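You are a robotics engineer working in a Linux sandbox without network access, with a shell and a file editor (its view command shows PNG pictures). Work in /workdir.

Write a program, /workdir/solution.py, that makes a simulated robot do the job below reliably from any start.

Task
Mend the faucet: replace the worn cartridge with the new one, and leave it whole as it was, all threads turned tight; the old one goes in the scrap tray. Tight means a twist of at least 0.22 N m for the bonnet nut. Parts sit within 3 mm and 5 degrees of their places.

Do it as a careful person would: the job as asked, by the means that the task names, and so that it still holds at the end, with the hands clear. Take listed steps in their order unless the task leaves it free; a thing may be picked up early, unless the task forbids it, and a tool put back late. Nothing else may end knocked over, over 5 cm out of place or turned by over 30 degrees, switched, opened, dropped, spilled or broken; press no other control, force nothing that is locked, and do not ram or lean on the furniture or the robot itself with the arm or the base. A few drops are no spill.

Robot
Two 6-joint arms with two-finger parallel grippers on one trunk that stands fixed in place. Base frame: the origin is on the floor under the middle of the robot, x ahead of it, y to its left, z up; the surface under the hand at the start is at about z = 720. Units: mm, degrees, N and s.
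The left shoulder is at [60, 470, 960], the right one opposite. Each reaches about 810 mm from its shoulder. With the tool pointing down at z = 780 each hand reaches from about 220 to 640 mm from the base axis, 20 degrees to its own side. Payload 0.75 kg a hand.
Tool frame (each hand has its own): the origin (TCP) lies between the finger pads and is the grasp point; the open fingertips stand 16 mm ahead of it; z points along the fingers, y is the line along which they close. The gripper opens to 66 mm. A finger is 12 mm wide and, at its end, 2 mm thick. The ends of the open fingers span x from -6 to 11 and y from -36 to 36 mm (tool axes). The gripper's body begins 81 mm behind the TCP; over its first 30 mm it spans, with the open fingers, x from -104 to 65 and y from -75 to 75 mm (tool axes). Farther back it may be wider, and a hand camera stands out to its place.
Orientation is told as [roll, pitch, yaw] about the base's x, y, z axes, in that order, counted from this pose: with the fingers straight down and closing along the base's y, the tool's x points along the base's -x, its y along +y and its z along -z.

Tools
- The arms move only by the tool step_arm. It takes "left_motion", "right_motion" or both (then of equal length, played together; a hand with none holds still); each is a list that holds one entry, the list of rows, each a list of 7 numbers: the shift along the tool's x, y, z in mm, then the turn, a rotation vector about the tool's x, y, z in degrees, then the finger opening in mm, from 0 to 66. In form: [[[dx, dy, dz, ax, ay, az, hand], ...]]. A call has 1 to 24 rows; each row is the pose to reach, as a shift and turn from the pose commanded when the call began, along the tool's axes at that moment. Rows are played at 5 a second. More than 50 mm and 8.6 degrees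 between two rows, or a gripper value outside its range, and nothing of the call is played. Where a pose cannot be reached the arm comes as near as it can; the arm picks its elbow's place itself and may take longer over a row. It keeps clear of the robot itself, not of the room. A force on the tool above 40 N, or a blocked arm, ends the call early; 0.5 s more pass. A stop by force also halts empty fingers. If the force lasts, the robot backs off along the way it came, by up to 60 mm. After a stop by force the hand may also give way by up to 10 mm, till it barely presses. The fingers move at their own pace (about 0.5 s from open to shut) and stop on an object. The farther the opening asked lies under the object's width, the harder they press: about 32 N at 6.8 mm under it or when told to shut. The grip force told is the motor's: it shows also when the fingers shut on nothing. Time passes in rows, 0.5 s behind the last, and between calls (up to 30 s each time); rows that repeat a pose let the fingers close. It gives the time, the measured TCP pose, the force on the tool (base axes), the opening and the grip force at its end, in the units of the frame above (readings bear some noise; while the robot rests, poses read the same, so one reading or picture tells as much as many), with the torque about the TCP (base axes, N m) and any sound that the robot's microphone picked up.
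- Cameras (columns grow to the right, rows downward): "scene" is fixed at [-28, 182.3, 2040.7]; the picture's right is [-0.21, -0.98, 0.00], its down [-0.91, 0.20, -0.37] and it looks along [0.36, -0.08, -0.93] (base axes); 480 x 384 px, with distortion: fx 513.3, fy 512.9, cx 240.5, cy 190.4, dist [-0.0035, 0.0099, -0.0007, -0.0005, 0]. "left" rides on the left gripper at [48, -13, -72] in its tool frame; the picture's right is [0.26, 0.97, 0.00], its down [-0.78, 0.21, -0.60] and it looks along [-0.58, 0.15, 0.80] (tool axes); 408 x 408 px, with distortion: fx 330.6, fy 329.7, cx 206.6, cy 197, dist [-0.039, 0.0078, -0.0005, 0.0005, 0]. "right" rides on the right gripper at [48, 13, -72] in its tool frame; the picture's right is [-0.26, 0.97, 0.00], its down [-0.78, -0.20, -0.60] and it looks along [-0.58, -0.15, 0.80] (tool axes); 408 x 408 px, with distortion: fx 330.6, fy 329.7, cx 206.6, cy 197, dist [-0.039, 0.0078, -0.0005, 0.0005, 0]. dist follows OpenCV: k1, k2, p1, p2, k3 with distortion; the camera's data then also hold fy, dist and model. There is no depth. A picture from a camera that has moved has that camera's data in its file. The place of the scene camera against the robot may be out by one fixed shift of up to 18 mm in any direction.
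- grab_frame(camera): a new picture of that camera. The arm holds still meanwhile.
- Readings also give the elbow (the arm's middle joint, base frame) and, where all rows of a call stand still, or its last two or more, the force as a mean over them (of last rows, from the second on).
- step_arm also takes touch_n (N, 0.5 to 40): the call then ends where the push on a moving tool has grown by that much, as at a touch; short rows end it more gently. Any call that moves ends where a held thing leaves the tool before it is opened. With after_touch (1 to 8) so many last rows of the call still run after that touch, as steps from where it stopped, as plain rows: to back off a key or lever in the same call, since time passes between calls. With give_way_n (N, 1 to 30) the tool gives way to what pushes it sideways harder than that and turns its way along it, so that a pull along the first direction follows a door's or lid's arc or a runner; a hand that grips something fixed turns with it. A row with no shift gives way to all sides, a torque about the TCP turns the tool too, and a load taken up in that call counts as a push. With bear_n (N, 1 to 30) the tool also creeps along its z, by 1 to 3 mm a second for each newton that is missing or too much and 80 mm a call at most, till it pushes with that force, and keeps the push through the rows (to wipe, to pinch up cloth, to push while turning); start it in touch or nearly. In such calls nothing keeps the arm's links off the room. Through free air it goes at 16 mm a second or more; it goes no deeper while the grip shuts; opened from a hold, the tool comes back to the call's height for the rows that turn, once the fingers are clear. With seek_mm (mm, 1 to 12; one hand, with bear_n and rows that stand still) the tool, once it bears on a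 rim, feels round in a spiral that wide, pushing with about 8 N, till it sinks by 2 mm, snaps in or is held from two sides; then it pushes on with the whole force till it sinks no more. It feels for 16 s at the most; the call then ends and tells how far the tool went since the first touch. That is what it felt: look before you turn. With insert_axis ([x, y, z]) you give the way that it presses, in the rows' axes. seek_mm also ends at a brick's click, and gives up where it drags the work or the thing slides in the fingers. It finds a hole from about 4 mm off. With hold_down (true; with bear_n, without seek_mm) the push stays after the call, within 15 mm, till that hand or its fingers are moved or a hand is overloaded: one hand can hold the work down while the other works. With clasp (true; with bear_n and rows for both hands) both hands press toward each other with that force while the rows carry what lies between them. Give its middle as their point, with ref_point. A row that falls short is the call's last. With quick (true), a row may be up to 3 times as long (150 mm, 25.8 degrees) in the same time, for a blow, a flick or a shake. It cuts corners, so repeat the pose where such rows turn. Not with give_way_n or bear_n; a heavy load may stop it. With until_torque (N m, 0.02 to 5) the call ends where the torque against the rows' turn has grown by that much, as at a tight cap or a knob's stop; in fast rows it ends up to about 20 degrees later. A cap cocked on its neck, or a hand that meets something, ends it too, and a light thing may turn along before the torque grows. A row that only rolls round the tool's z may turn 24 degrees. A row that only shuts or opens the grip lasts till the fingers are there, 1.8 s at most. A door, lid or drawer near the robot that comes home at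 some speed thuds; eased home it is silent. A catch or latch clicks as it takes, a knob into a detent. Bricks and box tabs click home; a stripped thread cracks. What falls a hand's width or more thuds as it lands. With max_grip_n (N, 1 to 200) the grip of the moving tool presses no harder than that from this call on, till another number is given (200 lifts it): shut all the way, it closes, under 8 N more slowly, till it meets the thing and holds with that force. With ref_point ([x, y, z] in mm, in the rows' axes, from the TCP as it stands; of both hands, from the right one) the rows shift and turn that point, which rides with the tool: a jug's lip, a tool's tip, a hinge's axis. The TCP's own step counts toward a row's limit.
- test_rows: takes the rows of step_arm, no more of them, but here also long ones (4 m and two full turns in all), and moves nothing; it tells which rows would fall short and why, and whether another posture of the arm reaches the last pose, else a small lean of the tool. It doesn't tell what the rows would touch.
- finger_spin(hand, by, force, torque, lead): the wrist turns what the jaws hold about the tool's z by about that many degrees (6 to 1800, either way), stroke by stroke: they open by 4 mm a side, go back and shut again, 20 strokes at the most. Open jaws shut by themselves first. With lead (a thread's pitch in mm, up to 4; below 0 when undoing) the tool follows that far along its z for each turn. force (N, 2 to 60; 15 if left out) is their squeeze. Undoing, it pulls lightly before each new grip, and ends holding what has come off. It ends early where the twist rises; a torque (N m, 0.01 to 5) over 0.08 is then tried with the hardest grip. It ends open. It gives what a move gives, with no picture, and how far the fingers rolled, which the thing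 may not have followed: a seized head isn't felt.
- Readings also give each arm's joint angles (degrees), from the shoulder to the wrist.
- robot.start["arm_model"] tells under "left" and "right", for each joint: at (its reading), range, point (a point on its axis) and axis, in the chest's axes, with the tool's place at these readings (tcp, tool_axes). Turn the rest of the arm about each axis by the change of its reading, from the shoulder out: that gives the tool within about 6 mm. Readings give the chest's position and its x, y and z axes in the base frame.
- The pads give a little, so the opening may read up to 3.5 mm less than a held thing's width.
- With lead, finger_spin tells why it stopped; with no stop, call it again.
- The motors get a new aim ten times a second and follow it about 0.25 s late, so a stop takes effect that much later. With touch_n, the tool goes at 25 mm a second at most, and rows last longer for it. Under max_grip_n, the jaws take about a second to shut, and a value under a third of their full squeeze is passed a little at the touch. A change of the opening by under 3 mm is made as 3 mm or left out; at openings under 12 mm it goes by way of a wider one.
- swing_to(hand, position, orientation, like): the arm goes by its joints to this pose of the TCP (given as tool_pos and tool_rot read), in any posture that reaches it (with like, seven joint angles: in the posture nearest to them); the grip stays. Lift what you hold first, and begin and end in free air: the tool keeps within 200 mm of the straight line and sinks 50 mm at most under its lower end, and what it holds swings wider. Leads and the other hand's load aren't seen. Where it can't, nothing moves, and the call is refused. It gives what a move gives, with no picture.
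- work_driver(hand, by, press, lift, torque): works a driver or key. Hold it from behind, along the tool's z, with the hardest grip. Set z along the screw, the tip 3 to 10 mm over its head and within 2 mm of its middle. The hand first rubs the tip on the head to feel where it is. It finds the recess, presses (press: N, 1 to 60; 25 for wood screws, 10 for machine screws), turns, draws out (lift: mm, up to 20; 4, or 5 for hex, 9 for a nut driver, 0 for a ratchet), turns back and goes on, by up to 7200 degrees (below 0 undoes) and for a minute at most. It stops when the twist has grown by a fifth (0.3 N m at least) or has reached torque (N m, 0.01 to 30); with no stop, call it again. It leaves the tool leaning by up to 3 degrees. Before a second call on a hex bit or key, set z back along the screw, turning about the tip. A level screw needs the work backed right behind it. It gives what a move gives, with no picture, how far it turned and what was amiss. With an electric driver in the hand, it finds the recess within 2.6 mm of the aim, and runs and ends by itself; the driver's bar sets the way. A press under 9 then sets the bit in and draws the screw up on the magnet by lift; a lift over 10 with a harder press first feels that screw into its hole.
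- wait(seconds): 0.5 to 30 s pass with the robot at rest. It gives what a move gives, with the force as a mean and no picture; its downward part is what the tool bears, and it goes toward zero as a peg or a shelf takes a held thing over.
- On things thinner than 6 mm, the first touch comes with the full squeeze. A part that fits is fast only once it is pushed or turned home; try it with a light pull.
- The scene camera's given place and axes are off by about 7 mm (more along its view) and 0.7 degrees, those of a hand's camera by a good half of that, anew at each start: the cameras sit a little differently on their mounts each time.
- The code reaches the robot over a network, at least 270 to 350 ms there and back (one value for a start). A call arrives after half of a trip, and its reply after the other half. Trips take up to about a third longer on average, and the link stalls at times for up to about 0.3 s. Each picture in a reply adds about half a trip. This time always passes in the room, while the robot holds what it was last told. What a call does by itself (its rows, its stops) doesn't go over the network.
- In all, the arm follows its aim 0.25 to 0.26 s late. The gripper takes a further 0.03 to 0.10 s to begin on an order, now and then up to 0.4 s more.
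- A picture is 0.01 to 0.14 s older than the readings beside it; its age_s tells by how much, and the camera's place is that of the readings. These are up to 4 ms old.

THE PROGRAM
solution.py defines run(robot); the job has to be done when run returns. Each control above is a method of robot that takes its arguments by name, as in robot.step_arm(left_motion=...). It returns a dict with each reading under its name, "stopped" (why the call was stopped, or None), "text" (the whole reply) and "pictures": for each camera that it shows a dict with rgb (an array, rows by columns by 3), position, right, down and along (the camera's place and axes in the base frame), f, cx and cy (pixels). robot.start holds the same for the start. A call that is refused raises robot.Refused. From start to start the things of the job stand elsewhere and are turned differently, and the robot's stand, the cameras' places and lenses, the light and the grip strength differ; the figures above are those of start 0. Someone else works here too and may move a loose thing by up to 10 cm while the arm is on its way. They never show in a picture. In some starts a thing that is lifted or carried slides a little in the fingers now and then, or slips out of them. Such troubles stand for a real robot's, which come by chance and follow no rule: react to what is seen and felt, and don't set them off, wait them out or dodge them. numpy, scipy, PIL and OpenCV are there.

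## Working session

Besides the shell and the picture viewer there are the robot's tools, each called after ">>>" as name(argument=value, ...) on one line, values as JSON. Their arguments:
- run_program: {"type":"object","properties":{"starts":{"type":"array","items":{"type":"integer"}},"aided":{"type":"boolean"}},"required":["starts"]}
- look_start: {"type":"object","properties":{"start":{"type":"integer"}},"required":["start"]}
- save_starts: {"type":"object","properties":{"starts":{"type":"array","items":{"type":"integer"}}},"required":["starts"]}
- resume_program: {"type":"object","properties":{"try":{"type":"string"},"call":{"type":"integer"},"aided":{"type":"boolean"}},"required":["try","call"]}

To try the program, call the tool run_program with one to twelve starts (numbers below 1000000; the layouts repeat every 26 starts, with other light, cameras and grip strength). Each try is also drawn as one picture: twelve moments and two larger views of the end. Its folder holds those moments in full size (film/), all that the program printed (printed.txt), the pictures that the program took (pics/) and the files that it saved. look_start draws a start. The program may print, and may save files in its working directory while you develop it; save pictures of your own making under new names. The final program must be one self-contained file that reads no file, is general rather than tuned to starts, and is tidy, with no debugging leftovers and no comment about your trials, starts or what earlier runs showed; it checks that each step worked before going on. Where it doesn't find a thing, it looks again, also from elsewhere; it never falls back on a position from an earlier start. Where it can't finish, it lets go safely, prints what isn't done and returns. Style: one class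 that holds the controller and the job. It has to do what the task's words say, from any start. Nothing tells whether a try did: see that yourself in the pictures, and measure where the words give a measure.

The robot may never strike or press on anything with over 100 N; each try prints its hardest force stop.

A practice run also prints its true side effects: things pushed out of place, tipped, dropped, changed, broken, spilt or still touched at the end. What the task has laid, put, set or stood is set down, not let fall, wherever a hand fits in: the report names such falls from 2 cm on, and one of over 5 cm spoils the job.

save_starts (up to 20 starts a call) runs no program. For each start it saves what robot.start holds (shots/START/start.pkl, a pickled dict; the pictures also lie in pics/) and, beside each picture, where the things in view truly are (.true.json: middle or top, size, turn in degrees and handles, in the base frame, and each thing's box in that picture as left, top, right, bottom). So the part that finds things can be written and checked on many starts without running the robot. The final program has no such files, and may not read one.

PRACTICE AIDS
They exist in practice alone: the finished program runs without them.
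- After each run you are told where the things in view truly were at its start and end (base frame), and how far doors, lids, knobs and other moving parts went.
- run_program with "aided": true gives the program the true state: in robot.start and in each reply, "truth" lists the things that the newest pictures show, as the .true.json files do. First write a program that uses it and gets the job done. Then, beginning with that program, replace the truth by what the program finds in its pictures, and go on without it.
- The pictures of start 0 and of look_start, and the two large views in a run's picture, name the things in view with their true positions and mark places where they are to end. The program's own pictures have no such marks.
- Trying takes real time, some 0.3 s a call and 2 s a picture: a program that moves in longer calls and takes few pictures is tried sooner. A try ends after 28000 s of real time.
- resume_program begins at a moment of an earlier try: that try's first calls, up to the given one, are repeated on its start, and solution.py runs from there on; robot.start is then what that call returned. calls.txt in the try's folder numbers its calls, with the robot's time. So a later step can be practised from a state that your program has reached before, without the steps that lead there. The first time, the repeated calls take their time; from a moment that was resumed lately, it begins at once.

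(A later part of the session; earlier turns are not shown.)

```bash
cd /workdir; sed -n 1,700p dev/cand_v5.py
```

```text
"""Mend a faucet: strip it, scrap the worn cartridge, fit the new one and build it up again.

Units are mm, degrees and N. Poses are 4 x 4 matrices. A part's frame has its origin in the
middle of its underside, z up, and x toward its key or handle.
"""
import itertools
from contextlib import suppress
from types import SimpleNamespace

import cv2
import numpy as np
from scipy.optimize import least_squares
from scipy.spatial.distance import cdist
from scipy.spatial.transform import Rotation

TABLE = 720.0
HANDS = ("left", "right")
JOINTS = [0, 1, 3, 4, 5, 6]
UP = np.array([0.0, 0.0, 1.0])
FINGERS_DOWN = np.diag([-1.0, 1.0, -1.0, 1.0])
ALONE = np.eye(4)
STIFFNESS = np.array([1.6, 1.75, 2.2, 0.3, 0.6, 0.23])  # of the joints, N m a degree
WRIST = 200.0  # from the wrist's centre to the TCP
REACH = 596.0  # from the shoulder to the wrist's centre
OPEN = 66.0
SLAB = 38.6  # height of the slab that the faucet stands on
RIM = 129.0  # height of the faucet's threaded rim over the table
TIGHT = 0.48  # twist that the nut is turned to, N m, of which the wrist's friction takes a tenth
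# How far an arm may be off: joint zeros, shift and tilt of its foot, shift and turn of its camera.
ARM_ERROR = np.array([1.5, 1.2, 1.2, 3, 3, 2, 3, 3, 3, .3, .3, .1, 4, 4, 5, .4, .4, .4])


# ---------------------------------------------------------------- poses

def pose(shift=(0, 0, 0), turn=(0, 0, 0)):
    matrix = np.eye(4)
    matrix[:3, :3] = cv2.Rodrigues(np.radians(np.asarray(turn, float)))[0]
    matrix[:3, 3] = shift
    return matrix


def from_axes(place, axes):
    return pose(place, Rotation.from_matrix(np.array(axes, float).T).as_rotvec(degrees=True))


def upright(place, yaw=0.0):
    return pose(place, (0, 0, yaw))


def tipping(direction, onto):
    """The shortest turn that takes one direction onto another."""
    return pose(turn=Rotation.align_vectors([onto], [direction])[0].as_rotvec(degrees=True))


def inverse(matrix):
    return np.linalg.inv(matrix)


def carry(matrix, points):
    return np.asarray(points, float) @ matrix[:3, :3].T + matrix[:3, 3]


def raised(matrix, height):
    return pose((0, 0, height)) @ matrix


def rotvec(matrix):
    return Rotation.from_matrix(matrix[:3, :3]).as_rotvec(degrees=True)


def nudged(matrix, step):
    """The pose shifted and turned along its own axes."""
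    return matrix @ pose(step[:3], step[3:])


def between(first, second):
    """The step that takes the first pose to the second, along the first one's axes."""
    step = inverse(first) @ second
    return np.r_[step[:3, 3], rotvec(step)]


def gap_to(first, second):
    """The shift and turn from the first pose to the second, along the base's axes."""
    return np.r_[second[:3, 3] - first[:3, 3], rotvec(second @ inverse(first))]


def yaw_of(matrix):
    return np.degrees(np.arctan2(matrix[1, 0] - matrix[0, 1], matrix[0, 0] + matrix[1, 1]))


def bearing(direction):
    return np.degrees(np.arctan2(direction[1], direction[0]))


def tilt_of(matrix):
    return np.degrees(np.arccos(np.clip(matrix[2, 2], -1, 1)))


def wrapped(angle):
    return (angle + 180) % 360 - 180


def norm(vector, axis=None):
    return np.linalg.norm(vector, axis=axis)


# ---------------------------------------------------------------- shapes

def rectangle(x0, x1, y0, y1):
    return [(x0, y0), (x1, y0), (x1, y1), (x0, y1)]


def sides(corners):
    return list(zip(corners, corners[1:] + corners[:1]))


def circle(radius, z):
    angles = np.radians(np.arange(0, 360, 15))
    return np.c_[radius * np.cos(angles), radius * np.sin(angles), z + 0 * angles]


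def turned(corners, angle):
    return [tuple(carry(upright((0, 0, 0), angle), (x, y, 0))[:2]) for x, y in corners]


# wall: (radius, z) up the outside. holes: (radius, bottom, top). rings: edges (radius, z, x, y).
# under: (radius, z) of more rings, which show when it is seen from the side or from below. lines: more edges.
# blocks: (corners, bottom, top, rise along x, which edges show: top, bottom, vertical).
# berth: how much more room the arms give it.
CARTRIDGE = dict(
    wall=[(17.5, 0), (17.5, 34.5), (12, 34.6), (12, 49.5)],
    under=[(17.5, 0), (17.5, 6), (12, 34.6)],
    rings=[(17.5, 3, 0, 0), (17.5, 34.5, 0, 0), (12, 49.5, 0, 0)],
    blocks=[(rectangle(-5, 5, -5, 5), 49.5, 75.9, 0, "tbv"), (rectangle(16, 20.4, -2.3, 2.3), 1, 32.5, 0, "tv")])
SHAPES = dict(
    faucet=dict(
        wall=[(36, SLAB), (36, 42), (28.4, 47), (28.4, 120), (22.9, 120.1), (22.9, 129)],
        holes=[(18.3, 95.4, 130)],
        rings=[(36, SLAB, 0, 0), (28.4, 120, 0, 0), (22.9, 129, 0, 0), (18.3, 126.6, 0, 0),
               (3.2, 95.4, -3.8, 7), (3.2, 95.4, -3.8, -7)],
        blocks=[(rectangle(-59.3, 59.3, -84.6, 84.6), 14, SLAB, 0, "t"),
                (rectangle(-80, 80, 45, 80), 0, 14, 0, ""), (rectangle(-80, 80, -80, -45), 0, 14, 0, ""),
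                (turned(rectangle(20, 160, -11, 11), -68), 75, 118, 0, "")]),
    lever=dict(
        wall=[(21.8, 0), (21.8, 21.4), (16.9, 28.8)],
        rings=[(21.8, 0, 0, 0), (21.8, 21.4, 0, 0), (16.9, 28.8, 0, 0), (2.9, 28.8, 0, 5), (2.9, 28.8, 0, -5)],
        under=[],
        lines=[((*a, 0), (*b, 0)) for a, b in sides(rectangle(-5.5, 5.5, -5.5, 5.5))],
        blocks=[([(15, -11), (82, -7.2), (82, 7.2), (15, 11)], 14.8, 20.3, 0.19, "t")]),
    dome=dict(
        wall=[(28.4, 0), (28.4, 25), (24.4, 30), (13.3, 32)],
        holes=[(13.3, -1, 33), (26.5, -1, 28)],
        under=[(26.5, 0), (13.3, 29)],
        rings=[(28.4, 0, 0, 0), (28.4, 25, 0, 0), (24.4, 30, 0, 0), (13.3, 32, 0, 0)]),
    nut=dict(
        wall=[(25.5, 0), (25.5, 11.4)],
        holes=[(12.4, -1, 23), (23.4, -1, 8)],
        under=[(23.4, 0), (12.4, 8)],
        rings=[(25.5, 0, 0, 0), (25.5, 11.4, 0, 0), (12.4, 22.4, 0, 0)],
        blocks=[([turned([(20.8, 0)], a)[0] for a in range(0, 360, 60)], 11, 22.4, 0, "t")]),
    worn=CARTRIDGE,
    new=CARTRIDGE,
    tray=dict(
        blocks=[(rectangle(-65, 65, 45, 50), 0, 28, 0, "t"), (rectangle(-65, 65, -50, -45), 0, 28, 0, "t"),
                (rectangle(60, 65, -50, 50), 0, 28, 0, "t"), (rectangle(-65, -60, -50, 50), 0, 28, 0, "t")]),
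    leaflet=dict(blocks=[(rectangle(0, 302, -210, 210), -260, 0, 0, "")], berth=18),
    wall=dict(blocks=[(rectangle(-900, -540, -2000, 2000), -200, 2000, 0, "")], berth=30),
    table=dict(blocks=[(rectangle(-2000, 2000, -2000, 2000), -200, 0, 0, "")], berth=-4),
    trunk=dict(blocks=[(rectangle(-250, 185, -590, 590), 790, 840, 0, "")], berth=10))

WORKTOP = dict(blocks=[(rectangle(-420, 230, -650, 650), -9, 200, 0, "")])  # where a lost part is looked for
PERCH = dict(wall=[(55, RIM), (55, RIM + 65)])  # where a lost part may lie on top of the faucet

ANY_TURN = sorted(range(-160, 181, 20), key=abs)
UPRIGHT, LYING, OVERTURNED = (0, 0, 1), (1, 0, 0), (0, 0, -1)
# seat: height of its underside on the faucet. entry: how far above the seat it first meets its fit.
# vague: how little its own turn is known. top: height and opening at which the fingertips can press it home.
# grips: for each of its directions that can be up when it rests, the ways to take it:
# (place of the TCP, width that the jaws close on, turns of the hand with the best first).
CARTRIDGE_PART = dict(seat=94.5, entry=34.5, vague=25, top=(49.5, 16), grips={
    UPRIGHT: [((0, 0, 69), 12, (0, 90, -90, 180))],
    LYING: [((3.5, 0, 62), 12, (180,)), ((3.5, 0, 18), 36.5, (0, 180))]})
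PARTS = dict(
    lever=dict(seat=153.0, entry=17.5, vague=8, top=(28.8, 0), grips={
        UPRIGHT: [((0, 0, 21), 43.6, (0, 25, -25, 180, 155, -155, 35, -35, 145, -145))],
        (0.08, 0, -0.997): [((0, 0, -1), 43.6, ANY_TURN)],
        (-0.16, 0.987, 0): [((56, 8.5, 28.2), 6, (0,)), ((-1, 7, 7), 43.6, (90, -90))],
        (-0.16, -0.987, 0): [((56, -8.5, 28.2), 6, (0,)), ((-1, -7, 7), 43.6, (90, -90))]}),
    dome=dict(seat=120.0, entry=12.5, vague=0.01, top=(31.3, 34), grips={
        UPRIGHT: [((0, 0, 25), 56.8, ANY_TURN)],
        OVERTURNED: [((0, 0, 4), 56.8, ANY_TURN)],
        LYING: [((8, 0, 13), 56.8, (0, 180)), ((20, 0, 16), 32, (90, -90))]}),
    nut=dict(seat=121.0, entry=11.0, vague=17, grips={
        UPRIGHT: [((0, 0, 21), 51, ANY_TURN)],
        OVERTURNED: [((0, 0, -2), 51, ANY_TURN)],
        LYING: [((8, 0, 6), 51, (0, 180)), ((20, 0, 11), 22.4, (90, -90))]}),
    worn=CARTRIDGE_PART,
    new=CARTRIDGE_PART)
NUT_GRIP, NUT_WIDTH, _ = PARTS["nut"]["grips"][UPRIGHT][0]
NAMES = dict(lever="lever", dome="dome", nut="bonnet nut", worn="worn cartridge", new="new cartridge",
             tray="scrap tray")
STEPS = (("lever", "table"), ("dome", "table"), ("nut", "table"), ("worn", "tray"),
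         ("new", "faucet"), ("nut", "faucet"), ("dome", "faucet"), ("lever", "faucet"))
ROUND = ("dome", "nut")
SNAPPING = ("dome", "lever")
CARTRIDGES = ("worn", "new")
MARGINS = (7, 2, -2, -8, -14, -20, -26)  # the room that a hand keeps to things, tried in this order


def finger_shape(width):
    """The edges of the two fingers that the hand's camera sees, in the tool frame."""
    lines = []
    for side in (-1, 1):
        flip = np.array([1, side, 1])
        inner = width / 2 + 0.05
        lines += [(flip * (8.6, inner + 3.1, 13), flip * (12.6, inner + 11.8, -7)),
                  (flip * (7.0, inner, 16), flip * (-0.8, inner, 16)),
                  (flip * (-2.8, inner + 0.3, 13), flip * (-19.6, inner + 5.0, -34))]
    return dict(lines=lines)


def outline(shape, eye):
    """Points on a shape's edges and contours as seen from the eye, with the edges' directions."""
    points, along = [], []
    lines = list(shape.get("lines", []))
    low = eye[2] < 0.4 * norm(eye)
    for radius, z, x, y in shape.get("rings", []) + [(*ring, 0, 0) for ring in shape.get("under", []) if low]:
        t = np.linspace(0, 2 * np.pi, max(16, int(2.5 * radius)), endpoint=False)
        points.append(np.c_[x + radius * np.cos(t), y + radius * np.sin(t), z + 0 * t])
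        along.append(np.c_[-np.sin(t), np.cos(t), 0 * t])
    wall = shape.get("wall", [])
    for (r0, z0), (r1, z1) in zip(wall, wall[1:]):
        if z1 - z0 > 9 and r0 == r1:
            spread = np.arccos(min(1, r0 / (np.hypot(*eye[:2]) + 1e-6)))
            for t in np.arctan2(eye[1], eye[0]) + np.array([-spread, spread]):
                lines.append([(r0 * np.cos(t), r0 * np.sin(t), z) for z in (z0, z1)])
    for corners, bottom, top, rise, shown in shape.get("blocks", []):
        for a, b in sides(corners):
            for kind, ends in (("t", ((a, top), (b, top))), ("b", ((a, bottom), (b, bottom))),
                               ("v", ((a, bottom), (a, top)))):
                if kind in shown or (low and kind == "b" and "under" in shape):
                    lines.append([(x, y, z + rise * x) for (x, y), z in ends])
    for a, b in np.array(lines, float):
        count = max(2, int(0.7 * norm(b - a) ** 0.8))
        points.append(a + np.linspace(0, 1, count + 2)[1:-1, None] * (b - a))
        along.append(np.tile((b - a) / norm(b - a), (count, 1)))
    return np.vstack(points), np.vstack(along)


def inside(shape, points, skin=0.3):
    x, y, z = np.moveaxis(points, -1, 0)
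    radius = np.hypot(x, y)
    solid = np.zeros(x.shape, bool)
    if "wall" in shape:
        r, h = np.array(shape["wall"], float).T
        solid = (z > h[0] + skin) & (z < h[-1] - skin) & (radius < np.interp(z + skin, h, r) - skin)
    for corners, bottom, top, rise, _ in shape.get("blocks", []):
        block = (z - rise * x > bottom + skin) & (z - rise * x < top - skin)
        for (xa, ya), (xb, yb) in sides(corners):
            block &= (xb - xa) * (y - ya) - (yb - ya) * (x - xa) > skin * np.hypot(xb - xa, yb - ya)
        solid |= block
    for size, bottom, top in shape.get("holes", []):
        solid &= (radius > size + skin) | (z < bottom - skin) | (z > top + skin)
    return solid


def hidden(points, eye, solids):
    """Which points one of the solids (shape, pose) hides from the eye."""
    toward = (eye - points) / norm(eye - points, 1)[:, None]
    rays = points[:, None] + np.r_[1:12:1.5, 13:40:3, 40:190:6][None, :, None] * toward[:, None]
    covered = np.zeros(len(points), bool)
    for shape, place in solids:
        covered |= inside(shape, carry(inverse(place), rays)).any(1)
    return covered


# ---------------------------------------------------------------- pictures

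def camera_pose(picture):
    return from_axes(picture["position"], [picture[key] for key in ("right", "down", "along")])


def make_view(picture, camera):
    """A picture made ready for measuring: its edge strengths and its colours with the cast taken out."""
    rgb = cv2.GaussianBlur(np.float32(picture["rgb"]), (0, 0), 0.8)
    gx, gy = (cv2.Scharr(rgb, -1, *order, scale=1 / 32) for order in ((1, 0), (0, 1)))
    lit = rgb[rgb.min(2) > 0.5 * np.percentile(rgb.min(2), 80)]
    return dict(
        camera=camera,
        focus=np.array([picture["f"], picture.get("fy", picture["f"])]),
        centre=np.array([picture["cx"], picture["cy"]]),
        dist=np.array(picture.get("dist", np.zeros(5)), float),
        colour=rgb / np.float32(np.median(lit, 0)),
        tensor=np.dstack([(gx * gx - gy * gy).mean(2), 2 * (gx * gy).mean(2)]),
        grain=max(2.5, 2.2 * float(np.median(np.sqrt((gx * gx + gy * gy).mean(2))))),
        free=np.pad(np.ones(np.array(rgb.shape[:2]) - 6, np.float32), 3))


def project(view, points):
    local = carry(inverse(view["camera"]), points)
    x, y = np.moveaxis(np.clip(local[..., :2] / np.maximum(local[..., 2:], 1), -1.5, 1.5), -1, 0)
    k1, k2, p1, p2, k3 = view["dist"]
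    r = x * x + y * y
    scale = 1 + r * (k1 + r * (k2 + r * k3))
    bent = np.stack([x * scale + 2 * p1 * x * y + p2 * (r + 2 * x * x),
                     y * scale + p1 * (r + 2 * y * y) + 2 * p2 * x * y], -1)
    return bent * view["focus"] + view["centre"]


def sight_line(view, pixel):
    flat = np.array([[(pixel - view["centre"]) / view["focus"]]])
    return view["camera"][:3, :3] @ np.r_[cv2.undistortPoints(flat, np.eye(3), view["dist"]).ravel(), 1]


def on_level(view, pixel, z):
    """Where the line of sight through a pixel meets the height z."""
    eye, line = view["camera"][:3, 3], sight_line(view, pixel)
    return eye + line * (z - eye[2]) / min(line[2], -1e-3)


def sample(image, pixels):
    flat = np.float32(pixels).reshape(-1, 2)
    rows = np.pad(flat, ((0, -len(flat) % 1024 or 1024), (0, 0))).reshape(-1, 1024, 2)
    values = cv2.remap(image, rows, None, cv2.INTER_LINEAR).reshape(-1, *image.shape[2:])
    return values[:len(flat)].reshape(*pixels.shape[:-1], *image.shape[2:])


def across(tensor, normal):
    """The strength of edges that have this normal."""
    nx, ny = np.moveaxis(normal, -1, 0)
    return np.sqrt(np.maximum(tensor[..., 0] * (nx * nx - ny * ny) + tensor[..., 1] * 2 * nx * ny, 0))


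def drawn(view, place, points, along):
    """Where edge points fall in the picture, and the edges' normals there."""
    pixels = project(view, carry(place, points))
    tangent = project(view, carry(place, points + 0.2 * along)) - pixels
< truncated lines 338-421 >
... in steps:
        place = nudged(expected, step)
        depth = anchor - view["camera"][:3, 3]
        depth /= norm(depth)
        centre = anchor + depth * (depth @ (place[:3, 3] - expected[:3, 3]))
        place[:3, 3] += centre - carry(place, middle)
        pixels, normals = drawn(view, place, points, along)
        u, v = np.clip(np.int32(np.round(pixels)) + margin - window, 0, np.array(patches.shape[2:0:-1]) - 1).T
        bins = np.int32(np.round(np.degrees(np.arctan2(normals[:, 1], normals[:, 0])) / 15)) % 12
        votes = patches[bins, v, u].mean(0)
        dv, du = np.unravel_index(votes.argmax(), votes.shape)
        results.append((float(votes.max()), place, centre, np.array([du, dv]) - window))
    best = []
    for score, place, centre, shift in sorted(results, key=lambda result: -result[0])[:4]:
        pixel = project(view, centre)
        distance = carry(inverse(view["camera"]), centre)[2]
        best.append((score, pose((sight_line(view, pixel + shift) - sight_line(view, pixel)) * distance) @ place))
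    return best


def locate(view, group, expected, spread, window, tries, blockers=()):
    """The pose near the expected one that the picture's edges bear out best."""
    starts = [expected] + [place for _, place in search(view, group, expected, spread, window, tries, blockers)]
    fits = [refine(view, group, start, expected, spread, blockers) for start in starts]
    return max(fits, key=lambda fit: fit["support"] * min(1, 0.5 + fit["shown"]))


def tints(view):
    """How red, blue and yellow each pixel is."""
    if "tints" not in view:
        r, g, b = np.moveaxis(view["colour"], -1, 0)
        level = view["colour"].max(2) + 0.15
        view["tints"] = dict(red=(r - g - np.maximum(g - b, 0)) / level, blue=(b - r) / level,
                             yellow=(np.minimum(r, 1.3 * g) - b) / level)
    return view["tints"]


def blobs(mask, least):
    """(pixel, area) of a mask's patches, the largest first."""
    count, _, stats, centres = cv2.connectedComponentsWithStats(np.uint8(mask))
    found = [(centres[i], stats[i, 4]) for i in range(1, count) if stats[i, 4] >= least]
    return sorted(found, key=lambda blob: -blob[1])


def lever_dots(view, z):
    """Poses of a lever whose red and blue dots would lie at the height z."""
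    reds, blues = (blobs(tints(view)[name] * view["free"] > 0.22, 6)[:25] for name in ("red", "blue"))
    found = []
    for (red, red_area), (blue, blue_area) in itertools.product(reds, blues):
        a, b = on_level(view, red, z), on_level(view, blue, z)
        size = 2 * np.sqrt(red_area / np.pi) / (norm(red - blue) + 1e-6)
        misfit = abs(np.log(norm(b - a) / 10 + 1e-6)) + abs(np.log(red_area / blue_area)) / 3 + abs(size - 0.58)
        if misfit < 0.7:
            found.append((misfit, upright((a + b) / 2 - 28.8 * UP, bearing(b - a) - 90)))
    return [place for _, place in sorted(found, key=lambda item: item[0])]


PLAN_CELL = 4.0
PLAN = np.stack(np.indices((190, 300, 1)), -1)[:, :, 0] * PLAN_CELL + (150, -600, 0)  # the middles of a plan's cells


def plan_of(view, image, z):
    """An image of the view laid out on the level z, with x down the rows and y along them."""
    return sample(np.float32(image), project(view, PLAN + z * UP))


def match_patches(plan, patches, yaws, count=1, apart=120):
    """Where on a plan a pattern of weighted rectangles (x0, x1, y0, y1, weight) answers best."""
    half = int(max(np.hypot(max(map(abs, p[:2])), max(map(abs, p[2:4]))) for p in patches) / PLAN_CELL) + 1
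    cells = np.dstack([*(np.indices((2 * half + 1,) * 2) - half) * PLAN_CELL, np.zeros((2 * half + 1,) * 2)])
    answers = []
    for yaw in yaws:
        x, y, _ = np.moveaxis(carry(upright((0, 0, 0), -yaw), cells), -1, 0)
        masks = [((x >= x0) & (x <= x1) & (y >= y0) & (y <= y1), weight) for x0, x1, y0, y1, weight in patches]
        kernel = sum(mask * weight / mask.sum() for mask, weight in masks)
        answers.append(cv2.filter2D(np.float32(plan), -1, np.float32(kernel)))
    best, turn, found = np.max(answers, 0), np.argmax(answers, 0), []
    for _ in range(count):
        cell = np.unravel_index(best.argmax(), best.shape)
        found.append((float(best[cell]), upright(PLAN[cell] + TABLE * UP, yaws[turn[cell]])))
        cv2.circle(best, (int(cell[1]), int(cell[0])), int(apart / PLAN_CELL), -1, -1)
    return found


def framed(half_x, half_y, rim, weight):
    """A rectangle that counts for a place, in a frame that counts against it."""
    x, y = half_x + rim, half_y + rim
    return [(-half_x, half_x, -half_y, half_y, 1),
            (half_x + 6, x, -y, y, -weight / 4), (-x, -half_x - 6, -y, y, -weight / 4),
            (-x, x, half_y + 6, y, -weight / 4), (-x, x, -y, -half_y - 6, -weight / 4)]


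def faucet_guesses(view):
    """(strength, place) where the faucet may stand: on a slab thick with dark specks, with plain table round it."""
    colour = plan_of(view, view["colour"], TABLE + 39)
    grey = cv2.GaussianBlur(np.log(colour.max(2) + 0.3), (0, 0), 1.2)
    xx, yy, xy = (cv2.Sobel(grey, -1, *order) for order in ((2, 0), (0, 2), (1, 1)))
    specks = np.clip((xx + yy) / 2 - np.hypot((xx - yy) / 2, xy), 0.02, 0.12) * 100
    shown = cv2.erode(plan_of(view, view["free"], TABLE + 39), np.ones((7, 7))) > 0.9
    plain = (np.ptp(colour, axis=2) < 0.15) & shown
    return match_patches(np.where(plain, specks, 2), framed(62, 85, 70, 1), range(0, 180, 15), 3)


def grid(xs, ys):
    return np.array([(x, y, 0) for x in xs for y in ys], float)


def leaflet_guess(view, about, reach, turns):
    """(score, pose) of the leaflet, a white sheet that leans back, with its foot within some reach of a level pose."""
    white = cv2.morphologyEx(view["colour"].min(2), cv2.MORPH_CLOSE, np.ones((3, 3))) + 0.01
    front = project(view, carry(about, grid(-reach[0] - np.arange(10, 200, 25), range(-250, 251, 25))))
    table = sample(white, front)[sample(view["free"], front) > 0.9]
    if len(table) < 5:
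        return 0, None
    paper = np.tanh(np.log(white / np.median(table)) / 0.25).clip(0)
    rim = ([(0, y, 1, 0) for y in range(-200, 201, 25)]
           + [(x, 210 * side, 0, -side) for x in range(20, 200, 25) for side in (-1, 1)])
    step, best = reach[0] / 15, (0, None)
    pairs = np.array([[(x + k * step * dx, y + k * step * dy, 0) for x, y, dx, dy in rim] for k in (1.25, -1.25)])
    shifts = grid(*(np.arange(-way, way + 1, step) for way in reach))
    feet = carry(about, shifts)
    for turn in np.linspace(-turns, turns, 25):
        lean = upright((0, 0, 0), yaw_of(about) + turn) @ pose(turn=(0, -61.3, 0))
        pixels = project(view, carry(lean, pairs)[:, None] + feet[:, None])
        inner, outer = sample(paper, pixels)
        scores = ((inner - outer) * sample(view["free"], pixels).min(0)).mean(1) - 0.002 * norm(shifts, 1) / step
        best = max(best, (float(scores.max()), pose(feet[scores.argmax()]) @ lean), key=lambda guess: guess[0])
    return best


def tray_guess(view, expected=None):
    """(share of it that is seen, pose) of the red tray. What the view leaves open is taken from an expected pose."""
    red = plan_of(view, np.sign(tints(view)["red"] - 0.25) * view["free"], TABLE + 26)
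    if expected is not None:
        red += 0.1 * (abs(carry(inverse(expected), PLAN)[..., :2]) < (65, 50)).all(2)
    return match_patches(red, [(-65, 65, -50, 50, 1)], range(0, 180, 3))[0]


def tinted_spots(view, tint, z):
    """(strength, place) of the patches of a tint that have about the size of a part, the strongest first."""
    plan = plan_of(view, tints(view)[tint].clip(0, 0.6), z)
    return match_patches(plan, framed(14, 14, 40, 1), [0], 4)


def changed_spots(view, earlier):
    """Spots on the table where something of a part's size has come or gone since an earlier view."""
    change = abs(np.log((view["colour"] + 0.1) / (earlier["colour"] + 0.1))).max(2)
    plan = plan_of(view, change.clip(0.12, 0.5) - 0.12, TABLE + 18)
    found = match_patches(plan, framed(18, 18, 40, 0.3), [0], 20, 55)
    return [place[:3, 3] for strength, place in found if strength > 0.035]


def unseen(view, spots, blockers):
    """Which spots on the table a view doesn't show all round: out of the picture, or behind a dark arm or a solid."""
    light = sample(view["colour"].max(2), project(view, spots[:, None] + circle(40, 15)))
    return ((light < 0.45).mean(1) > 0.2) | hidden(spots + 15 * UP, view["camera"][:3, 3], blockers)


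def tint_share(view, tint, points, solids=()):
    """The share of these points, as far as the view shows them, that have a tint; None if it shows too few."""
    pixels = project(view, points)
    shown = (sample(view["free"], pixels) > 0.9) & ~hidden(points, view["camera"][:3, 3], solids)
    return float(np.mean(sample(np.float32(tints(view)[tint]), pixels)[shown] > 0.2)) if shown.sum() > 3 else None


def keyed(view, place, blockers):
    """Of the four turns that a cartridge's square stem allows, the one that its red rib bears out."""
    rib = ([(20.4, y, z) for y in (-1, 1) for z in range(6, 33, 5)]
           + [(x, y, 32.5) for x in (18.5, 19.5) for y in (-1, 0, 1)])
    places = [place @ pose(turn=turn * UP) for turn in (0, 90, 180, 270)]
    shares = [tint_share(view, "red", carry(place, rib), [(CARTRIDGE, place), *blockers]) for place in places]
    return places[np.argmax([0.3 if share is None else share for share in shares])]


def looks_right(view, name, place, blockers):
    """Whether a part at this pose has the colours that it should have. The lever's dots tell which way it points."""
    tint, radius, z = dict(new=("blue", 15, 34.5), worn=("blue", 15, 34.5), nut=("yellow", 16, 22.4),
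                           dome=("yellow", 19, 31), lever=("yellow", 12, 29))[name]
    share = tint_share(view, tint, carry(place, circle(radius, z)))
    right = share is None or (share > 0.4) == (name in ("new", "nut"))
    eye = carry(inverse(place), view["camera"][:3, 3]) - z * UP
    if name == "lever" and eye[2] > 0.4 * norm(eye):
        dots = [tint_share(view, tint, carry(place, circle(1.3, 28.8) + (0, y, 0)), blockers)
                for tint, y in (("red", -5), ("blue", 5))]
        right &= all(share is None or share > 0.3 for share in dots)
    return right


def plausible(views, name, place, blockers):
    return all(looks_right(view, name, place, blockers) for view in views) and not sunk_in(name, place, blockers)


def find_part(view, name, expected, spread, window, blockers):
    """The fit of a thing near its expected pose, or None."""
    group = [(SHAPES[name], ALONE)]
    fit = locate(view, group, expected, np.array(spread, float), window, 40, blockers)
    if name in CARTRIDGES and tilt_of(expected) < 1:
        place = keyed(view, fit["pose"], blockers)
        fit = refine(view, group, place, place, np.array(spread, float), blockers)
    found = fit["support"] > 0.45 and fit["shown"] > 0.3 and plausible([view], name, fit["pose"], blockers)
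    return fit if found else None


def standing_guesses(view, name, around, blockers):
    """Poses at which a thing may stand on the table about a place, the likeliest first."""
    if name == "lever":
        return lever_dots(view, TABLE + 28.8)[:3]
    found, spread = [], np.array([0, 0, 0, 0, 0, PARTS[name]["vague"]])
    for x, y in itertools.product(range(-160, 161, 40), repeat=2):
        spot = np.array([around[0] + x, around[1] + y, TABLE])
        window = int(24 * view["focus"][0] / norm(spot - view["camera"][:3, 3]))
        if sample(view["free"], project(view, spot + [[0, 0, 25]]))[0] > 0.5:
            found += search(view, [(SHAPES[name], ALONE)], upright(spot), spread, window, 6, blockers)[:1]
    found = [(score, place) for score, place in found if plausible([view], name, place, blockers)]
    return [upright((*place[:2, 3], TABLE), yaw_of(place)) for _, place in sorted(found, key=lambda item: -item[0])[:4]]


def sunk_in(name, place, solids, depth=4):
    """Whether a part at this pose would be deep in one of the solids."""
    points = body_of(name, place)
    return any(inside(shape, carry(inverse(at), points), depth).mean() > 0.02 for shape, at in solids)


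def body_of(name, place):
    """Points all over a part at a pose."""
    return carry(place, outline(SHAPES[name], -UP)[0])


def middle_of(name, place):
    points = body_of(name, ALONE)
    return carry(place, (points.min(0) + points.max(0)) / 2)


def attitude(name, place):
    """Of the directions that can be up when a part rests, the one that is most nearly so at a pose."""
    return max(PARTS[name]["grips"], key=lambda up: place[2, :3] @ up)


def resting(name, up):
    """A part at rest on the level with one of its directions up, its middle over the origin."""
    place = tipping(up, UP)
    return pose(-np.r_[middle_of(name, place)[:2], body_of(name, place)[:, 2].min()]) @ place


def settled(name, place):
    """A pose as seen, rid of what is only noise: a slight lean, and the roll of a round thing on its side."""
    if tilt_of(place) < 9:
        return upright(place[:3, 3], yaw_of(place))
    if name != "lever":
        place = place @ pose(turn=bearing(place[2]) * UP)
    up, middle = place[:3, :3] @ attitude(name, place), middle_of(name, place)
    return pose(middle) @ tipping(up, UP) @ pose(-middle) @ place if up[2] > 0.985 else place


def turned_like(name, place, other):
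    """A part's pose with the turn about its own axis taken from another pose, where that turn doesn't matter."""
    free = name in ROUND or (name in CARTRIDGES and tilt_of(other) > 1)
    return place @ pose(turn=free * yaw_of(inverse(place) @ other) * UP)


def lying_poses(name, spot):
    """For each way up, flat or leaning on something, the poses at which a part may lie about a spot."""
    leaning = [carry(upright((0, 0, 0), toward) @ pose(turn=(0, lean, 0)), UP)
               for lean in (30, 60, 120, 150) for toward in range(0, 360, 90 if name == "lever" else 360)]
    return [[upright(spot, yaw) @ resting(name, up)
             for yaw in range(0, 90 if abs(up[2]) == 1 and name != "lever" else 360, 15)]
            for up in [*PARTS[name]["grips"], *leaning]]


def perched_poses(name, seat):
    """For each degree of lean, the poses at which a part may have come to rest on top of the faucet."""
    if name in CARTRIDGES:
        rim = seat[:3, 3] + (RIM - PARTS[name]["seat"]) * UP
        leaning = [[upright(rim - depth * UP, yaw) @ resting(name, (np.sin(lean), 0, np.cos(lean)))
                    for depth in (0, 12) for yaw in range(0, 360, 15)] for lean in np.radians((20, 45, 70, 90))]
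    else:
        leaning = [[raised(seat, height + lean / 4) @ pose(turn=carry(upright((0, 0, 0), toward), (0, lean, 0)))
                    for height in np.linspace(0, PARTS[name]["entry"] + 12, 4) for toward in range(0, 360, 45)]
                   for lean in (20, 40)]
    return [[raised(seat, height) for height in np.linspace(0, PARTS[name]["entry"] + 12, 5)]] + leaning
```

>>> resume_program(try="052_start54", call=323, aided=true)

```text
start 54: the program ran to its end; ended at 1712 s after 209 calls; force stops 0; side effects: none; picture: runs/053_start54/film.png
truly, at the start (base frame, mm): new cartridge middle [474.0, 20.0, 758.0], turned 44.0 degrees; trim dome middle [520.0, 150.0, 856.0], turned -90.0 degrees; faucet lever middle [489.0, 150.0, 892.0], turned -90.0 degrees; scrap tray top [510.0, -140.0, 724.0], turned -90.0 degrees; scrap tray middle [510.0, -140.0, 734.0], turned -90.0 degrees
truly, at the end (base frame, mm): new cartridge middle [474.0, 20.0, 758.0], turned 44.0 degrees; bonnet nut middle [420.0, -224.0, 731.0], turned -97.0 degrees; worn cartridge middle [516.0, -140.0, 763.0], turned -54.0 degrees; scrap tray top [510.0, -140.0, 724.0], turned -90.0 degrees
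[532] The faucet is mended, and the worn cartridge is in the scrap tray.
```

```bash
cd /workdir; sed -n 1380,1700p dev/cand_v5.py
```

```text
        standing, turn = tilt_of(expected) < 20 and expected[2, 3] < TABLE + 22, PARTS[name]["vague"]
        if standing and tilt_of(expected) < 1:
            expected = upright((*expected[:2, 3], TABLE), yaw_of(expected))
        spread = (6, 6, 1.5, 0.5, 0.5, turn) if expected[2, 3] == TABLE else (4, 4, 4, 3, 3, turn)
        fit = find_part(view, name, expected, spread, 20, blockers)
        if standing and (fit is None or fit["support"] < 0.6):
            fits = [find_part(view, name, guess, (6, 6, 1.5, 0.5, 0.5, turn), 12, blockers)
                    for guess in standing_guesses(view, name, expected[:2, 3], blockers)]
            fit = max(filter(None, fits + [fit]), key=lambda fit: fit["support"], default=None)
        if fit:
            place = turned_like(name, fit["pose"], expected) if name == "dome" else fit["pose"]
            self.places[name] = settled(name, place)
        return fit is not None

    def find(self, arm, name):
        """Look for a loose thing from where the arm is, then from higher up and from other sides."""
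        if self.sight(arm, name):
            return
        for distance, side in ((300, 0), (340, 80), (340, -80)):
            if self.face(arm, self.places[name][:3, 3], distance, side) and self.sight(arm, name):
                return
        if name in PARTS:
            self.mislay(name, self.places[name])
        raise RuntimeError("the %s is not to be seen" % NAMES[name])

    def identify(self, name, spot, turn):
        """Look at a spot from two sides for a part that lies there any way up. Gives (score, pose)."""
        arm, perched = self.nearest(spot), spot[2] > TABLE + SLAB
        by_slab = (abs(carry(inverse(self.places["faucet"]), spot)[:2]) < (95, 120)).all()
        levels = [] if perched else [TABLE, TABLE + SLAB][:1 + by_slab]
        views, fits, blockers = [], [(0, None)], self.blockers()
        for distance, side in ((230, 0), (210, 80), (210, -80), (200, 150), (310, 30), (310, -60), (310, 110)):
            if not self.face(arm, spot + 15 * UP, distance, side + turn):
                continue
            views.insert(0, self.scan(arm, name))
            families = perched_poses(name, self.seat(name)) if perched else [
                family for level in levels for family in lying_poses(name, (*spot[:2], level))]
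            guesses = likeliest(views[0], name, families, blockers) + [place for score, place in fits[:3] if score]
            if name == "lever":
                swivels = [[guess @ pose(turn=turn * UP) for turn in range(0, 360, 15)] for guess in guesses[:3]]
                guesses += likeliest(views[0], name, swivels, blockers)
            fits = [borne_out(views, name, guess, levels, blockers) for guess in guesses]
            fits = [fit for fit in fits if not self.taken(middle_of(name, fit[1]))]
            fits = sorted(fits + [(0, None)], key=lambda fit: -fit[0])
            if len(views) == 2 or fits[0][0] < 0.35:
                break
            spot = np.r_[middle_of(name, fits[0][1])[:2], spot[2]]
        return fits[0][0] * (0.6 + 0.2 * len(views)), fits[0][1]

    def taken(self, point, within=25):
        """Whether another loose part is known to be about a point."""
        return any(norm(point - middle_of(name, place)) < within
                   for name, place in self.places.items() if name in PARTS and name not in self.fitted)

    def seek(self, name):
        """Search for a lost part where the scene has changed, on the faucet, round its last place, and out of view."""
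        for arm in self.arms:
            self.park(arm)
        scene, last, top = self.scene(), np.r_[self.lost[name][:2], TABLE], self.places["faucet"][:3, 3] + RIM * UP
        self.find_leaflet(scene)
        if "leaflet" in self.places:
            self.measure_leaflet()
        spots = sorted(changed_spots(scene, self.first_scene) + [top],
                       key=lambda spot: norm((spot - last)[:2]) + 400 * self.taken(spot, 50))
        around = last + sorted(grid(range(-240, 241, 80), range(-240, 241, 80)), key=norm)
        spots += list(around[(norm(around - last, 1) < 120) | unseen(scene, around, self.blockers())])
        spots = [spot for spot in spots if inside(WORKTOP, carry(inverse(self.places["faucet"]), spot))
                 and not self.in_leaflet(spot + 20 * UP, 8)]
        best = (0, None)
        for turn in (40 * self.variant, 40 * self.variant - 50):
            for spot in spots:
                best = max(best, self.identify(name, spot, turn), key=lambda fit: fit[0])
                if best[0] > 0.56:
                    break
            if best[0] > 0.47:
                break
        del self.lost[name]
        if best[0] < 0.42:
            return False
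        self.places[name] = place = settled(name, best[1])
        if tilt_of(place) < 1 and norm((place - self.seat(name))[:2, 3]) < 5:
            self.fitted.append(name)
        for other in [other for other in self.places if other in NAMES and other not in [name, *self.fitted]]:
            if norm((self.places[other] - place)[:3, 3]) < 170:
                self.find(self.nearest(place[:3, 3]), other)
        return True

    def check_hold(self, arm):
        """See how the held part lies in the fingers, since it may have slid in them."""
        view, group = self.look(arm), [(SHAPES[arm.held], arm.hold)]
        tool = true_tool(arm)
        fits = []
        for slide, spread in itertools.product((0, 9, 18), ((2, 0.8, 4, 1.5, 4, 2), (5, 1, 6, 3, 14, 5))):
            fits.append(locate(view, group, raised(tool, -slide), np.array(spread), 20, 80))
            if fits[-1]["support"] > 0.55 and fits[-1]["shown"] > 0.3:
                break
        fit = max(fits, key=lambda fit: fit["support"] * (fit["shown"] > 0.3))
        if fit["support"] < 0.42 or fit["shown"] <= 0.3:
            raise RuntimeError("the %s is not seen in the fingers" % NAMES[arm.held])
        arm.hold = inverse(tool) @ fit["pose"] @ arm.hold

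    def gauge(self, view, name):
        """Note how far a view shows a part of the faucet to stand above its seat, and give that height."""
        seat = upright(self.seat(name)[:3, 3], yaw_of(self.places[name]))
        spread = np.array([0.6, 0.6, 8, 1, 1, PARTS[name]["vague"] if name in ROUND else 2])
        fits = [locate(view, [(SHAPES[name], ALONE)], raised(seat, height), spread, 12, 24, self.blockers(name))
                for height in np.arange(0, PARTS[name]["entry"] + 1, 10)]
        fit = max(fits, key=lambda fit: fit["support"] - 0.1 * norm((fit["pose"] - seat)[:2, 3]))
        if fit["support"] < 0.45 or (name == "lever" and not looks_right(view, name, fit["pose"], ())):
            if self.variant:
                self.mislay(name, seat)
            raise RuntimeError("the %s is not seen on the faucet" % NAMES[name])
        height = fit["pose"][2, 3] - seat[2, 3]
        self.places[name] = raised(seat, height if height > 3 else 0)
        return height

    # ------------------------------------------------------------ planning

    def stance(self, arm, name, place, hold, loaded, margin=7, opening=OPEN):
        """The joints for hovering over a part's place, or None if the hand can't get down there with this hold.

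        A smaller margin also spares less of the arm's reach, and lets the fingertips land before a part that they
        hold deep. Under -2 it mainly takes from the berth of the leaflet, whose place is known just roughly.
        """
        tool, on_faucet = place @ inverse(hold), place[2, 3] > TABLE + 80 and tilt_of(place) < 45
        load, floor = (name, hold) if loaded else None, min(body_of(name, place)[:, 2].min(), TABLE + 5)
        if loaded and not on_faucet and stretch(arm, tool) > REACH - margin:
            return None
        path = [joints_for(arm, tool, spare=np.interp(margin, (-8, 2), (2, 7)))]
        for height in (10, 30, self.past_leaflet(arm, tool, 50, (name, hold))):
            path.append(None if path[-1] is None else joints_for(arm, raised(tool, height), path[-1]))
        if path[-1] is None or not over_floor(arm.hand, tool, opening, floor - loaded * (7 - margin)):
            return None
        but = (name, "faucet", *self.fitted) if on_faucet else (name, "table")
        if not (self.clear(arm, path, margin, load, but, opening)
                and (margin >= -2 or self.clear(arm, path, margin / 4, load, (*but, "leaflet"), opening))):
            return None
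        return joints_for(arm, raised(tool, headroom(name)), path[-1]) if on_faucet else path[-1]

    def free_spots(self, name, room):
        """Spots on the table near the faucet that have this much room all round."""
        spots = carry(self.places["faucet"], grid(range(-175, 176, 25), range(-425, 426, 25)))
        for shape, place in self.solids(name, "table"):
            columns = carry(inverse(place), spots[:, None] + np.outer((10, 40, 80, 160, 240), UP))
            spots = spots[~inside(shape, columns, -room).any(1)]
        return spots

    def resting_spots(self, arm, name):
        """Where an arm may lay a part aside, the handiest spot first, sparing those that both arms reach."""
        spots = self.free_spots(name, 55)
        out = [norm((spots - each.shoulder)[:, :2], 1) for each in sorted(self.arms, key=lambda each: each is not arm)]
        cost = 0.5 * norm(spots - self.places["faucet"][:3, 3], 1) + 2 * abs(out[0] - 400).clip(90)
        cost += 3 * (720 - out[1]).clip(0) + 2 * (330 - spots[:, 0]).clip(0)
        for room in (70, 85, 100, 115):
            cost += 30 * ~(spots[:, None] == self.free_spots(name, room)).all(2).any(1)
        return spots[np.argsort(cost)]

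    def goals(self, arm, name, goal, hold):
        """The poses at which a part would be where it should, the best first."""
        turns = (0, 30, -30, 60, -60, 90, -90, 120, -120, 150, -150, 180)
        if goal == "faucet" and name == "nut":
            return [self.seat(name) @ pose(turn=(yaw_of(FINGERS_DOWN @ hold) + 180 + turn) * UP) for turn in turns]
        if goal == "faucet":
            return [self.seat(name)]
        if goal == "tray":
            spots = carry(self.places["tray"], [(x, y, 4) for y in (0, -12, 12) for x in (0, -26, 26)])
        elif goal in ("table", "aside"):
            spots = self.resting_spots(arm, name)
        elif name in ROUND:
            spots = np.array([(*goal[:2], TABLE)])
        else:
            return [upright((*goal[:2], TABLE), goal[2] + turn) for turn in (0, 8, -8)]
        held, rests = FINGERS_DOWN @ hold, [ALONE]
        if goal in ("aside", "tray"):
            rests = [resting(name, attitude(name, held) + share * held[2, :3]) for share in (0, 0.7)]
        return [upright(spot, bearing(spot - arm.shoulder) + yaw_of(held @ inverse(rest)) + turn) @ rest
                for rest in rests if tilt_of(rest @ inverse(held)) < 66 for spot in spots[:40] for turn in turns]

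    def landing(self, arm, name, goal, hold, margins=(7,)):
        """(pose, joints for hovering) at which an arm can put a part held like this, or None."""
        for margin, place in itertools.product(margins, self.goals(arm, name, goal, hold)):
            hover = self.stance(arm, name, place, hold, True, margin)
            if hover is not None:
                return place, hover
        return None

    def meeting(self, giver, name, hold, held_by, least):
        """How the other hand can take a part the right way up out of a hold, leaving at least some room, or None.

        Gives the joints of the giver, those of the taker just short of the part, and the taker's grasp.
        """
        taker = self.partner(giver)
        choices = [(grasp, width) for grasp, width in grasps(name, UPRIGHT, False, self.variant)
                   if over_floor(taker.hand, grasp, OPEN, 0)]
        theirs = hand_sweep(giver.hand, inverse(hold), held_by)
        rooms = [cdist(theirs, hand_sweep(taker.hand, grasp, width)).min() for grasp, width in choices]
        choices = [choice for room, choice in sorted(zip(rooms, choices), key=lambda item: -min(item[0], 20))
                   if room > least]
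        toward = (taker.shoulder - giver.shoulder) / norm(taker.shoulder - giver.shoulder)
        spots = itertools.product((160, 220, 280, 340), (400, 340, 460), (0, -100, 100))
        for (z, x, y), (grasp, width) in itertools.product(spots, choices[:4]):
            facing = tipping((inverse(hold) - grasp)[:3, 2], toward)
            places = [pose((x, y, TABLE + z), roll * toward) @ facing for roll in range(0, 360, 30)]
            for place in sorted(places, key=lambda place: round((place @ grasp)[2, 2], 1))[:8]:
                giving, taking = joints_for(giver, place @ inverse(hold)), joints_for(taker, place @ grasp)
                if giving is None or taking is None:
                    continue
                clear_of, short_of = (joints_for(arm, true_tool(arm, q) @ pose(-way * UP), q)
                                      for arm, q, way in ((giver, giving, 75), (taker, taking, 60)))
                if (clear_of is not None and short_of is not None
                        and self.clear(giver, [giving, clear_of], 28, (name, hold), [name])
                        and self.clear(taker, [taking, short_of], 28, but=[name])):
                    return giving, short_of, grasp, width
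        return None

    def direct_way(self, name, start, goal, margin=7, only=None):
        """How one arm, or only a given one, takes a part from a pose to a goal, or None.

        The goal may also be the other "hand", a spot "aside" as the part lies, or (x, y, yaw) on the table.
        """
        up = attitude(name, start)
        if name in ROUND and abs(start[2, 2]) > 0.999 and (name, goal) != ("dome", "faucet"):
            start = upright(start[:3, 3], yaw_of(self.places["faucet"])) @ tipping(up, UP)
        exact = goal == "faucet" or (name in self.fitted and start[2, 3] > TABLE + 80)
        nearer = self.nearest(start[:3, 3])
        arms = [only or self.main] if exact or only else [nearer, self.partner(nearer)]
        for (grasp, width), arm in itertools.product(grasps(name, up, exact, self.variant), arms):
            hold, opening = inverse(grasp), OPEN if up == UPRIGHT else min(OPEN, width + 16)
            hover = self.stance(arm, name, start, hold, False, margin, opening)
            if hover is None:
                continue
            if self.meeting(arm, name, hold, width, 13) if goal == "hand" else self.landing(arm, name, goal, hold):
                return SimpleNamespace(arm=arm, tool=start @ grasp, width=width, opening=opening, hover=hover,
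                                       goal=goal)
        return None

    def way_by_table(self, name, start, goal, margin, only=None):
        """How to take a part to a spot on the table from which it can be taken on to its goal, or None."""
        if not self.direct_way(name, start, "table", margin):
            return None
        spots = self.free_spots(name, 48 if margin > 2 else 38)
        shared = np.max([norm(spots - arm.shoulder, 1) for arm in self.arms], 0) + 2 * (290 - spots[:, 0]).clip(0)
        for spot, yaw in itertools.product(spots[np.argsort(shared)][:30], [0] if name in ROUND else range(0, 360, 45)):
            if self.direct_way(name, upright(spot, yaw), goal, only=only):
                if way := self.direct_way(name, start, (*spot[:2], yaw), margin):
                    return way
        return None

    def ways(self, name, goal, margin):
        """The moves that take a part toward its goal, the best first. One that has fallen over is first stood up."""
        start = self.places[name]
        if tilt_of(start) < 1:
            for step, only in ((goal, None), ("table", self.main)):
                yield self.direct_way(name, start, step, margin, only)
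                yield self.way_by_table(name, start, step, margin, only)
        else:
            for step in ["tray"] * (goal == "tray") + ["table", "hand", "aside"]:
                yield self.direct_way(name, start, step, margin)

    def plan(self, name, goal):
        for margin in MARGINS:
            for way in filter(None, self.ways(name, goal, margin)):
                return way
        raise RuntimeError("neither arm can bring the %s to the %s" % (NAMES[name], goal))

    # ------------------------------------------------------------ handling

    def resight(self, arm, name):
        """Add a look at the faucet from where the arm is to its calibration, and see how its top part sits."""
        view = self.look(arm, fingers=True)
        if self.gauge(view, name) < 3 and self.sight_faucet(arm, view) is not None:
            self.calibrate(arm, arm is self.main)

    def reach(self, arm, tool, back):
        """Bring the hand straight to a pose from a side."""
        for stop, within in ((pose(22 * back) @ tool, 2), (tool, 1)):
            self.glide(arm, stop)
            self.settle(arm, stop, within)

    def rise(self, arm, height):
        """Take the hand straight up, as far as the arm's length and the spout allow."""
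        for way in range(self.past_leaflet(arm, true_tool(arm), height, arm.held and (arm.held, arm.hold)), 0, -5):
            tool = raised(true_tool(arm), way)
            q = joints_for(arm, tool, arm.q)
            above = tool[2, 3] - way > TABLE + RIM
            if q is not None and (above or self.clear(arm, [q], 4, but=[*PARTS, "tray", "leaflet"])):
                self.glide(arm, tool)
                return

    def approach(self, name, goal):
        """Hover over a part with the arm and turn of the hand that suit its goal, wherever it is by now."""
        for _ in range(6):
            way = self.plan(name, goal)
            self.travel(way.arm, way.hover)
            expected = self.places[name]
            if name in self.fitted:
                self.resight(way.arm, name)
            else:
                self.find(way.arm, name)
            seen = turned_like(name, self.places[name], expected)
            if norm(between(expected, seen)) < 6:
                if abs(way.arm.q - way.hover).max() > 3:
                    self.travel(way.arm, way.hover)
                way.tool = seen @ inverse(expected) @ way.tool
                return way
        raise RuntimeError("the %s does not stay where it is seen" % NAMES[name])

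    def pick(self, name, goal):
        """Take a part off the faucet or the table. Gives the arm and where it is to put the part."""
        way = self.approach(name, goal)
        arm, tool, height = way.arm, way.tool, self.places[name][2, 3]
        arm.opening = way.opening
        back = UP - tool[2, 1] * tool[:3, 1]
        self.reach(arm, tool, back / norm(back))
        if name == "nut" and name in self.fitted:
            self.unscrew(arm, tool)
        else:
            self.grip(arm, name, tool, way.width)
        if name in self.fitted:
            off = raised(tool, self.seat(name)[2, 3] - height + PARTS[name]["entry"] + 4)
            if not self.draw(arm, off[2, 3] - true_tool(arm)[2, 3], 1 if name == "nut" else 6):
```

>>> resume_program(try="052_start57", call=442, aided=true)

```text
start 57: the program ran to its end; ended at 1275 s after 108 calls; force stops 0; side effects: none; picture: runs/054_start57/film.png
truly, at the start (base frame, mm): new cartridge middle [395.0, -177.0, 758.0], turned 148.0 degrees; trim dome middle [420.0, -50.0, 856.0], turned -90.0 degrees; faucet lever middle [389.0, -50.0, 892.0], turned -90.0 degrees; scrap tray top [410.0, -340.0, 724.0], turned -90.0 degrees; scrap tray middle [410.0, -340.0, 734.0], turned -90.0 degrees
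truly, at the end (base frame, mm): new cartridge middle [418.0, -50.0, 853.0], turned -90.0 degrees; bonnet nut middle [420.0, -50.0, 852.0], turned 148.0 degrees; trim dome middle [570.0, -350.0, 736.0], turned -76.0 degrees; faucet lever middle [471.0, -217.0, 739.0], turned -61.0 degrees; worn cartridge middle [414.0, -339.0, 763.0], turned -69.0 degrees; scrap tray top [410.0, -340.0, 724.0], turned -90.0 degrees; scrap tray middle [410.0, -340.0, 734.0], turned -90.0 degrees
[550] The faucet is mended, and the worn cartridge is in the scrap tray.
```

>>> resume_program(try="052_start71", call=565, aided=true)

```text
start 71: the program ran to its end; ended at 1718 s after 107 calls; force stops 0; side effects: none; picture: runs/055_start71/film.png
truly, at the start (base frame, mm): new cartridge middle [307.0, -8.0, 758.0], turned 52.0 degrees; trim dome middle [403.0, 120.0, 856.0], turned -45.0 degrees; faucet lever middle [381.0, 98.0, 892.0], turned -45.0 degrees; scrap tray top [480.0, -78.0, 724.0], turned -140.0 degrees; scrap tray middle [480.0, -78.0, 734.0], turned -140.0 degrees; faucet leaflet middle [606.0, 391.0, 853.0], turned -49.0 degrees
truly, at the end (base frame, mm): new cartridge middle [402.0, 120.0, 853.0], turned -46.0 degrees; bonnet nut middle [403.0, 120.0, 852.0], turned -163.0 degrees; trim dome middle [554.0, -263.0, 736.0], turned -108.0 degrees; faucet lever middle [318.0, 361.0, 739.0], turned -112.0 degrees; worn cartridge middle [483.0, -75.0, 763.0], turned -48.0 degrees; scrap tray top [480.0, -78.0, 724.0], turned -140.0 degrees; faucet leaflet middle [606.0, 391.0, 853.0], turned -49.0 degrees
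[672] The faucet is mended, and the worn cartridge is in the scrap tray.
```

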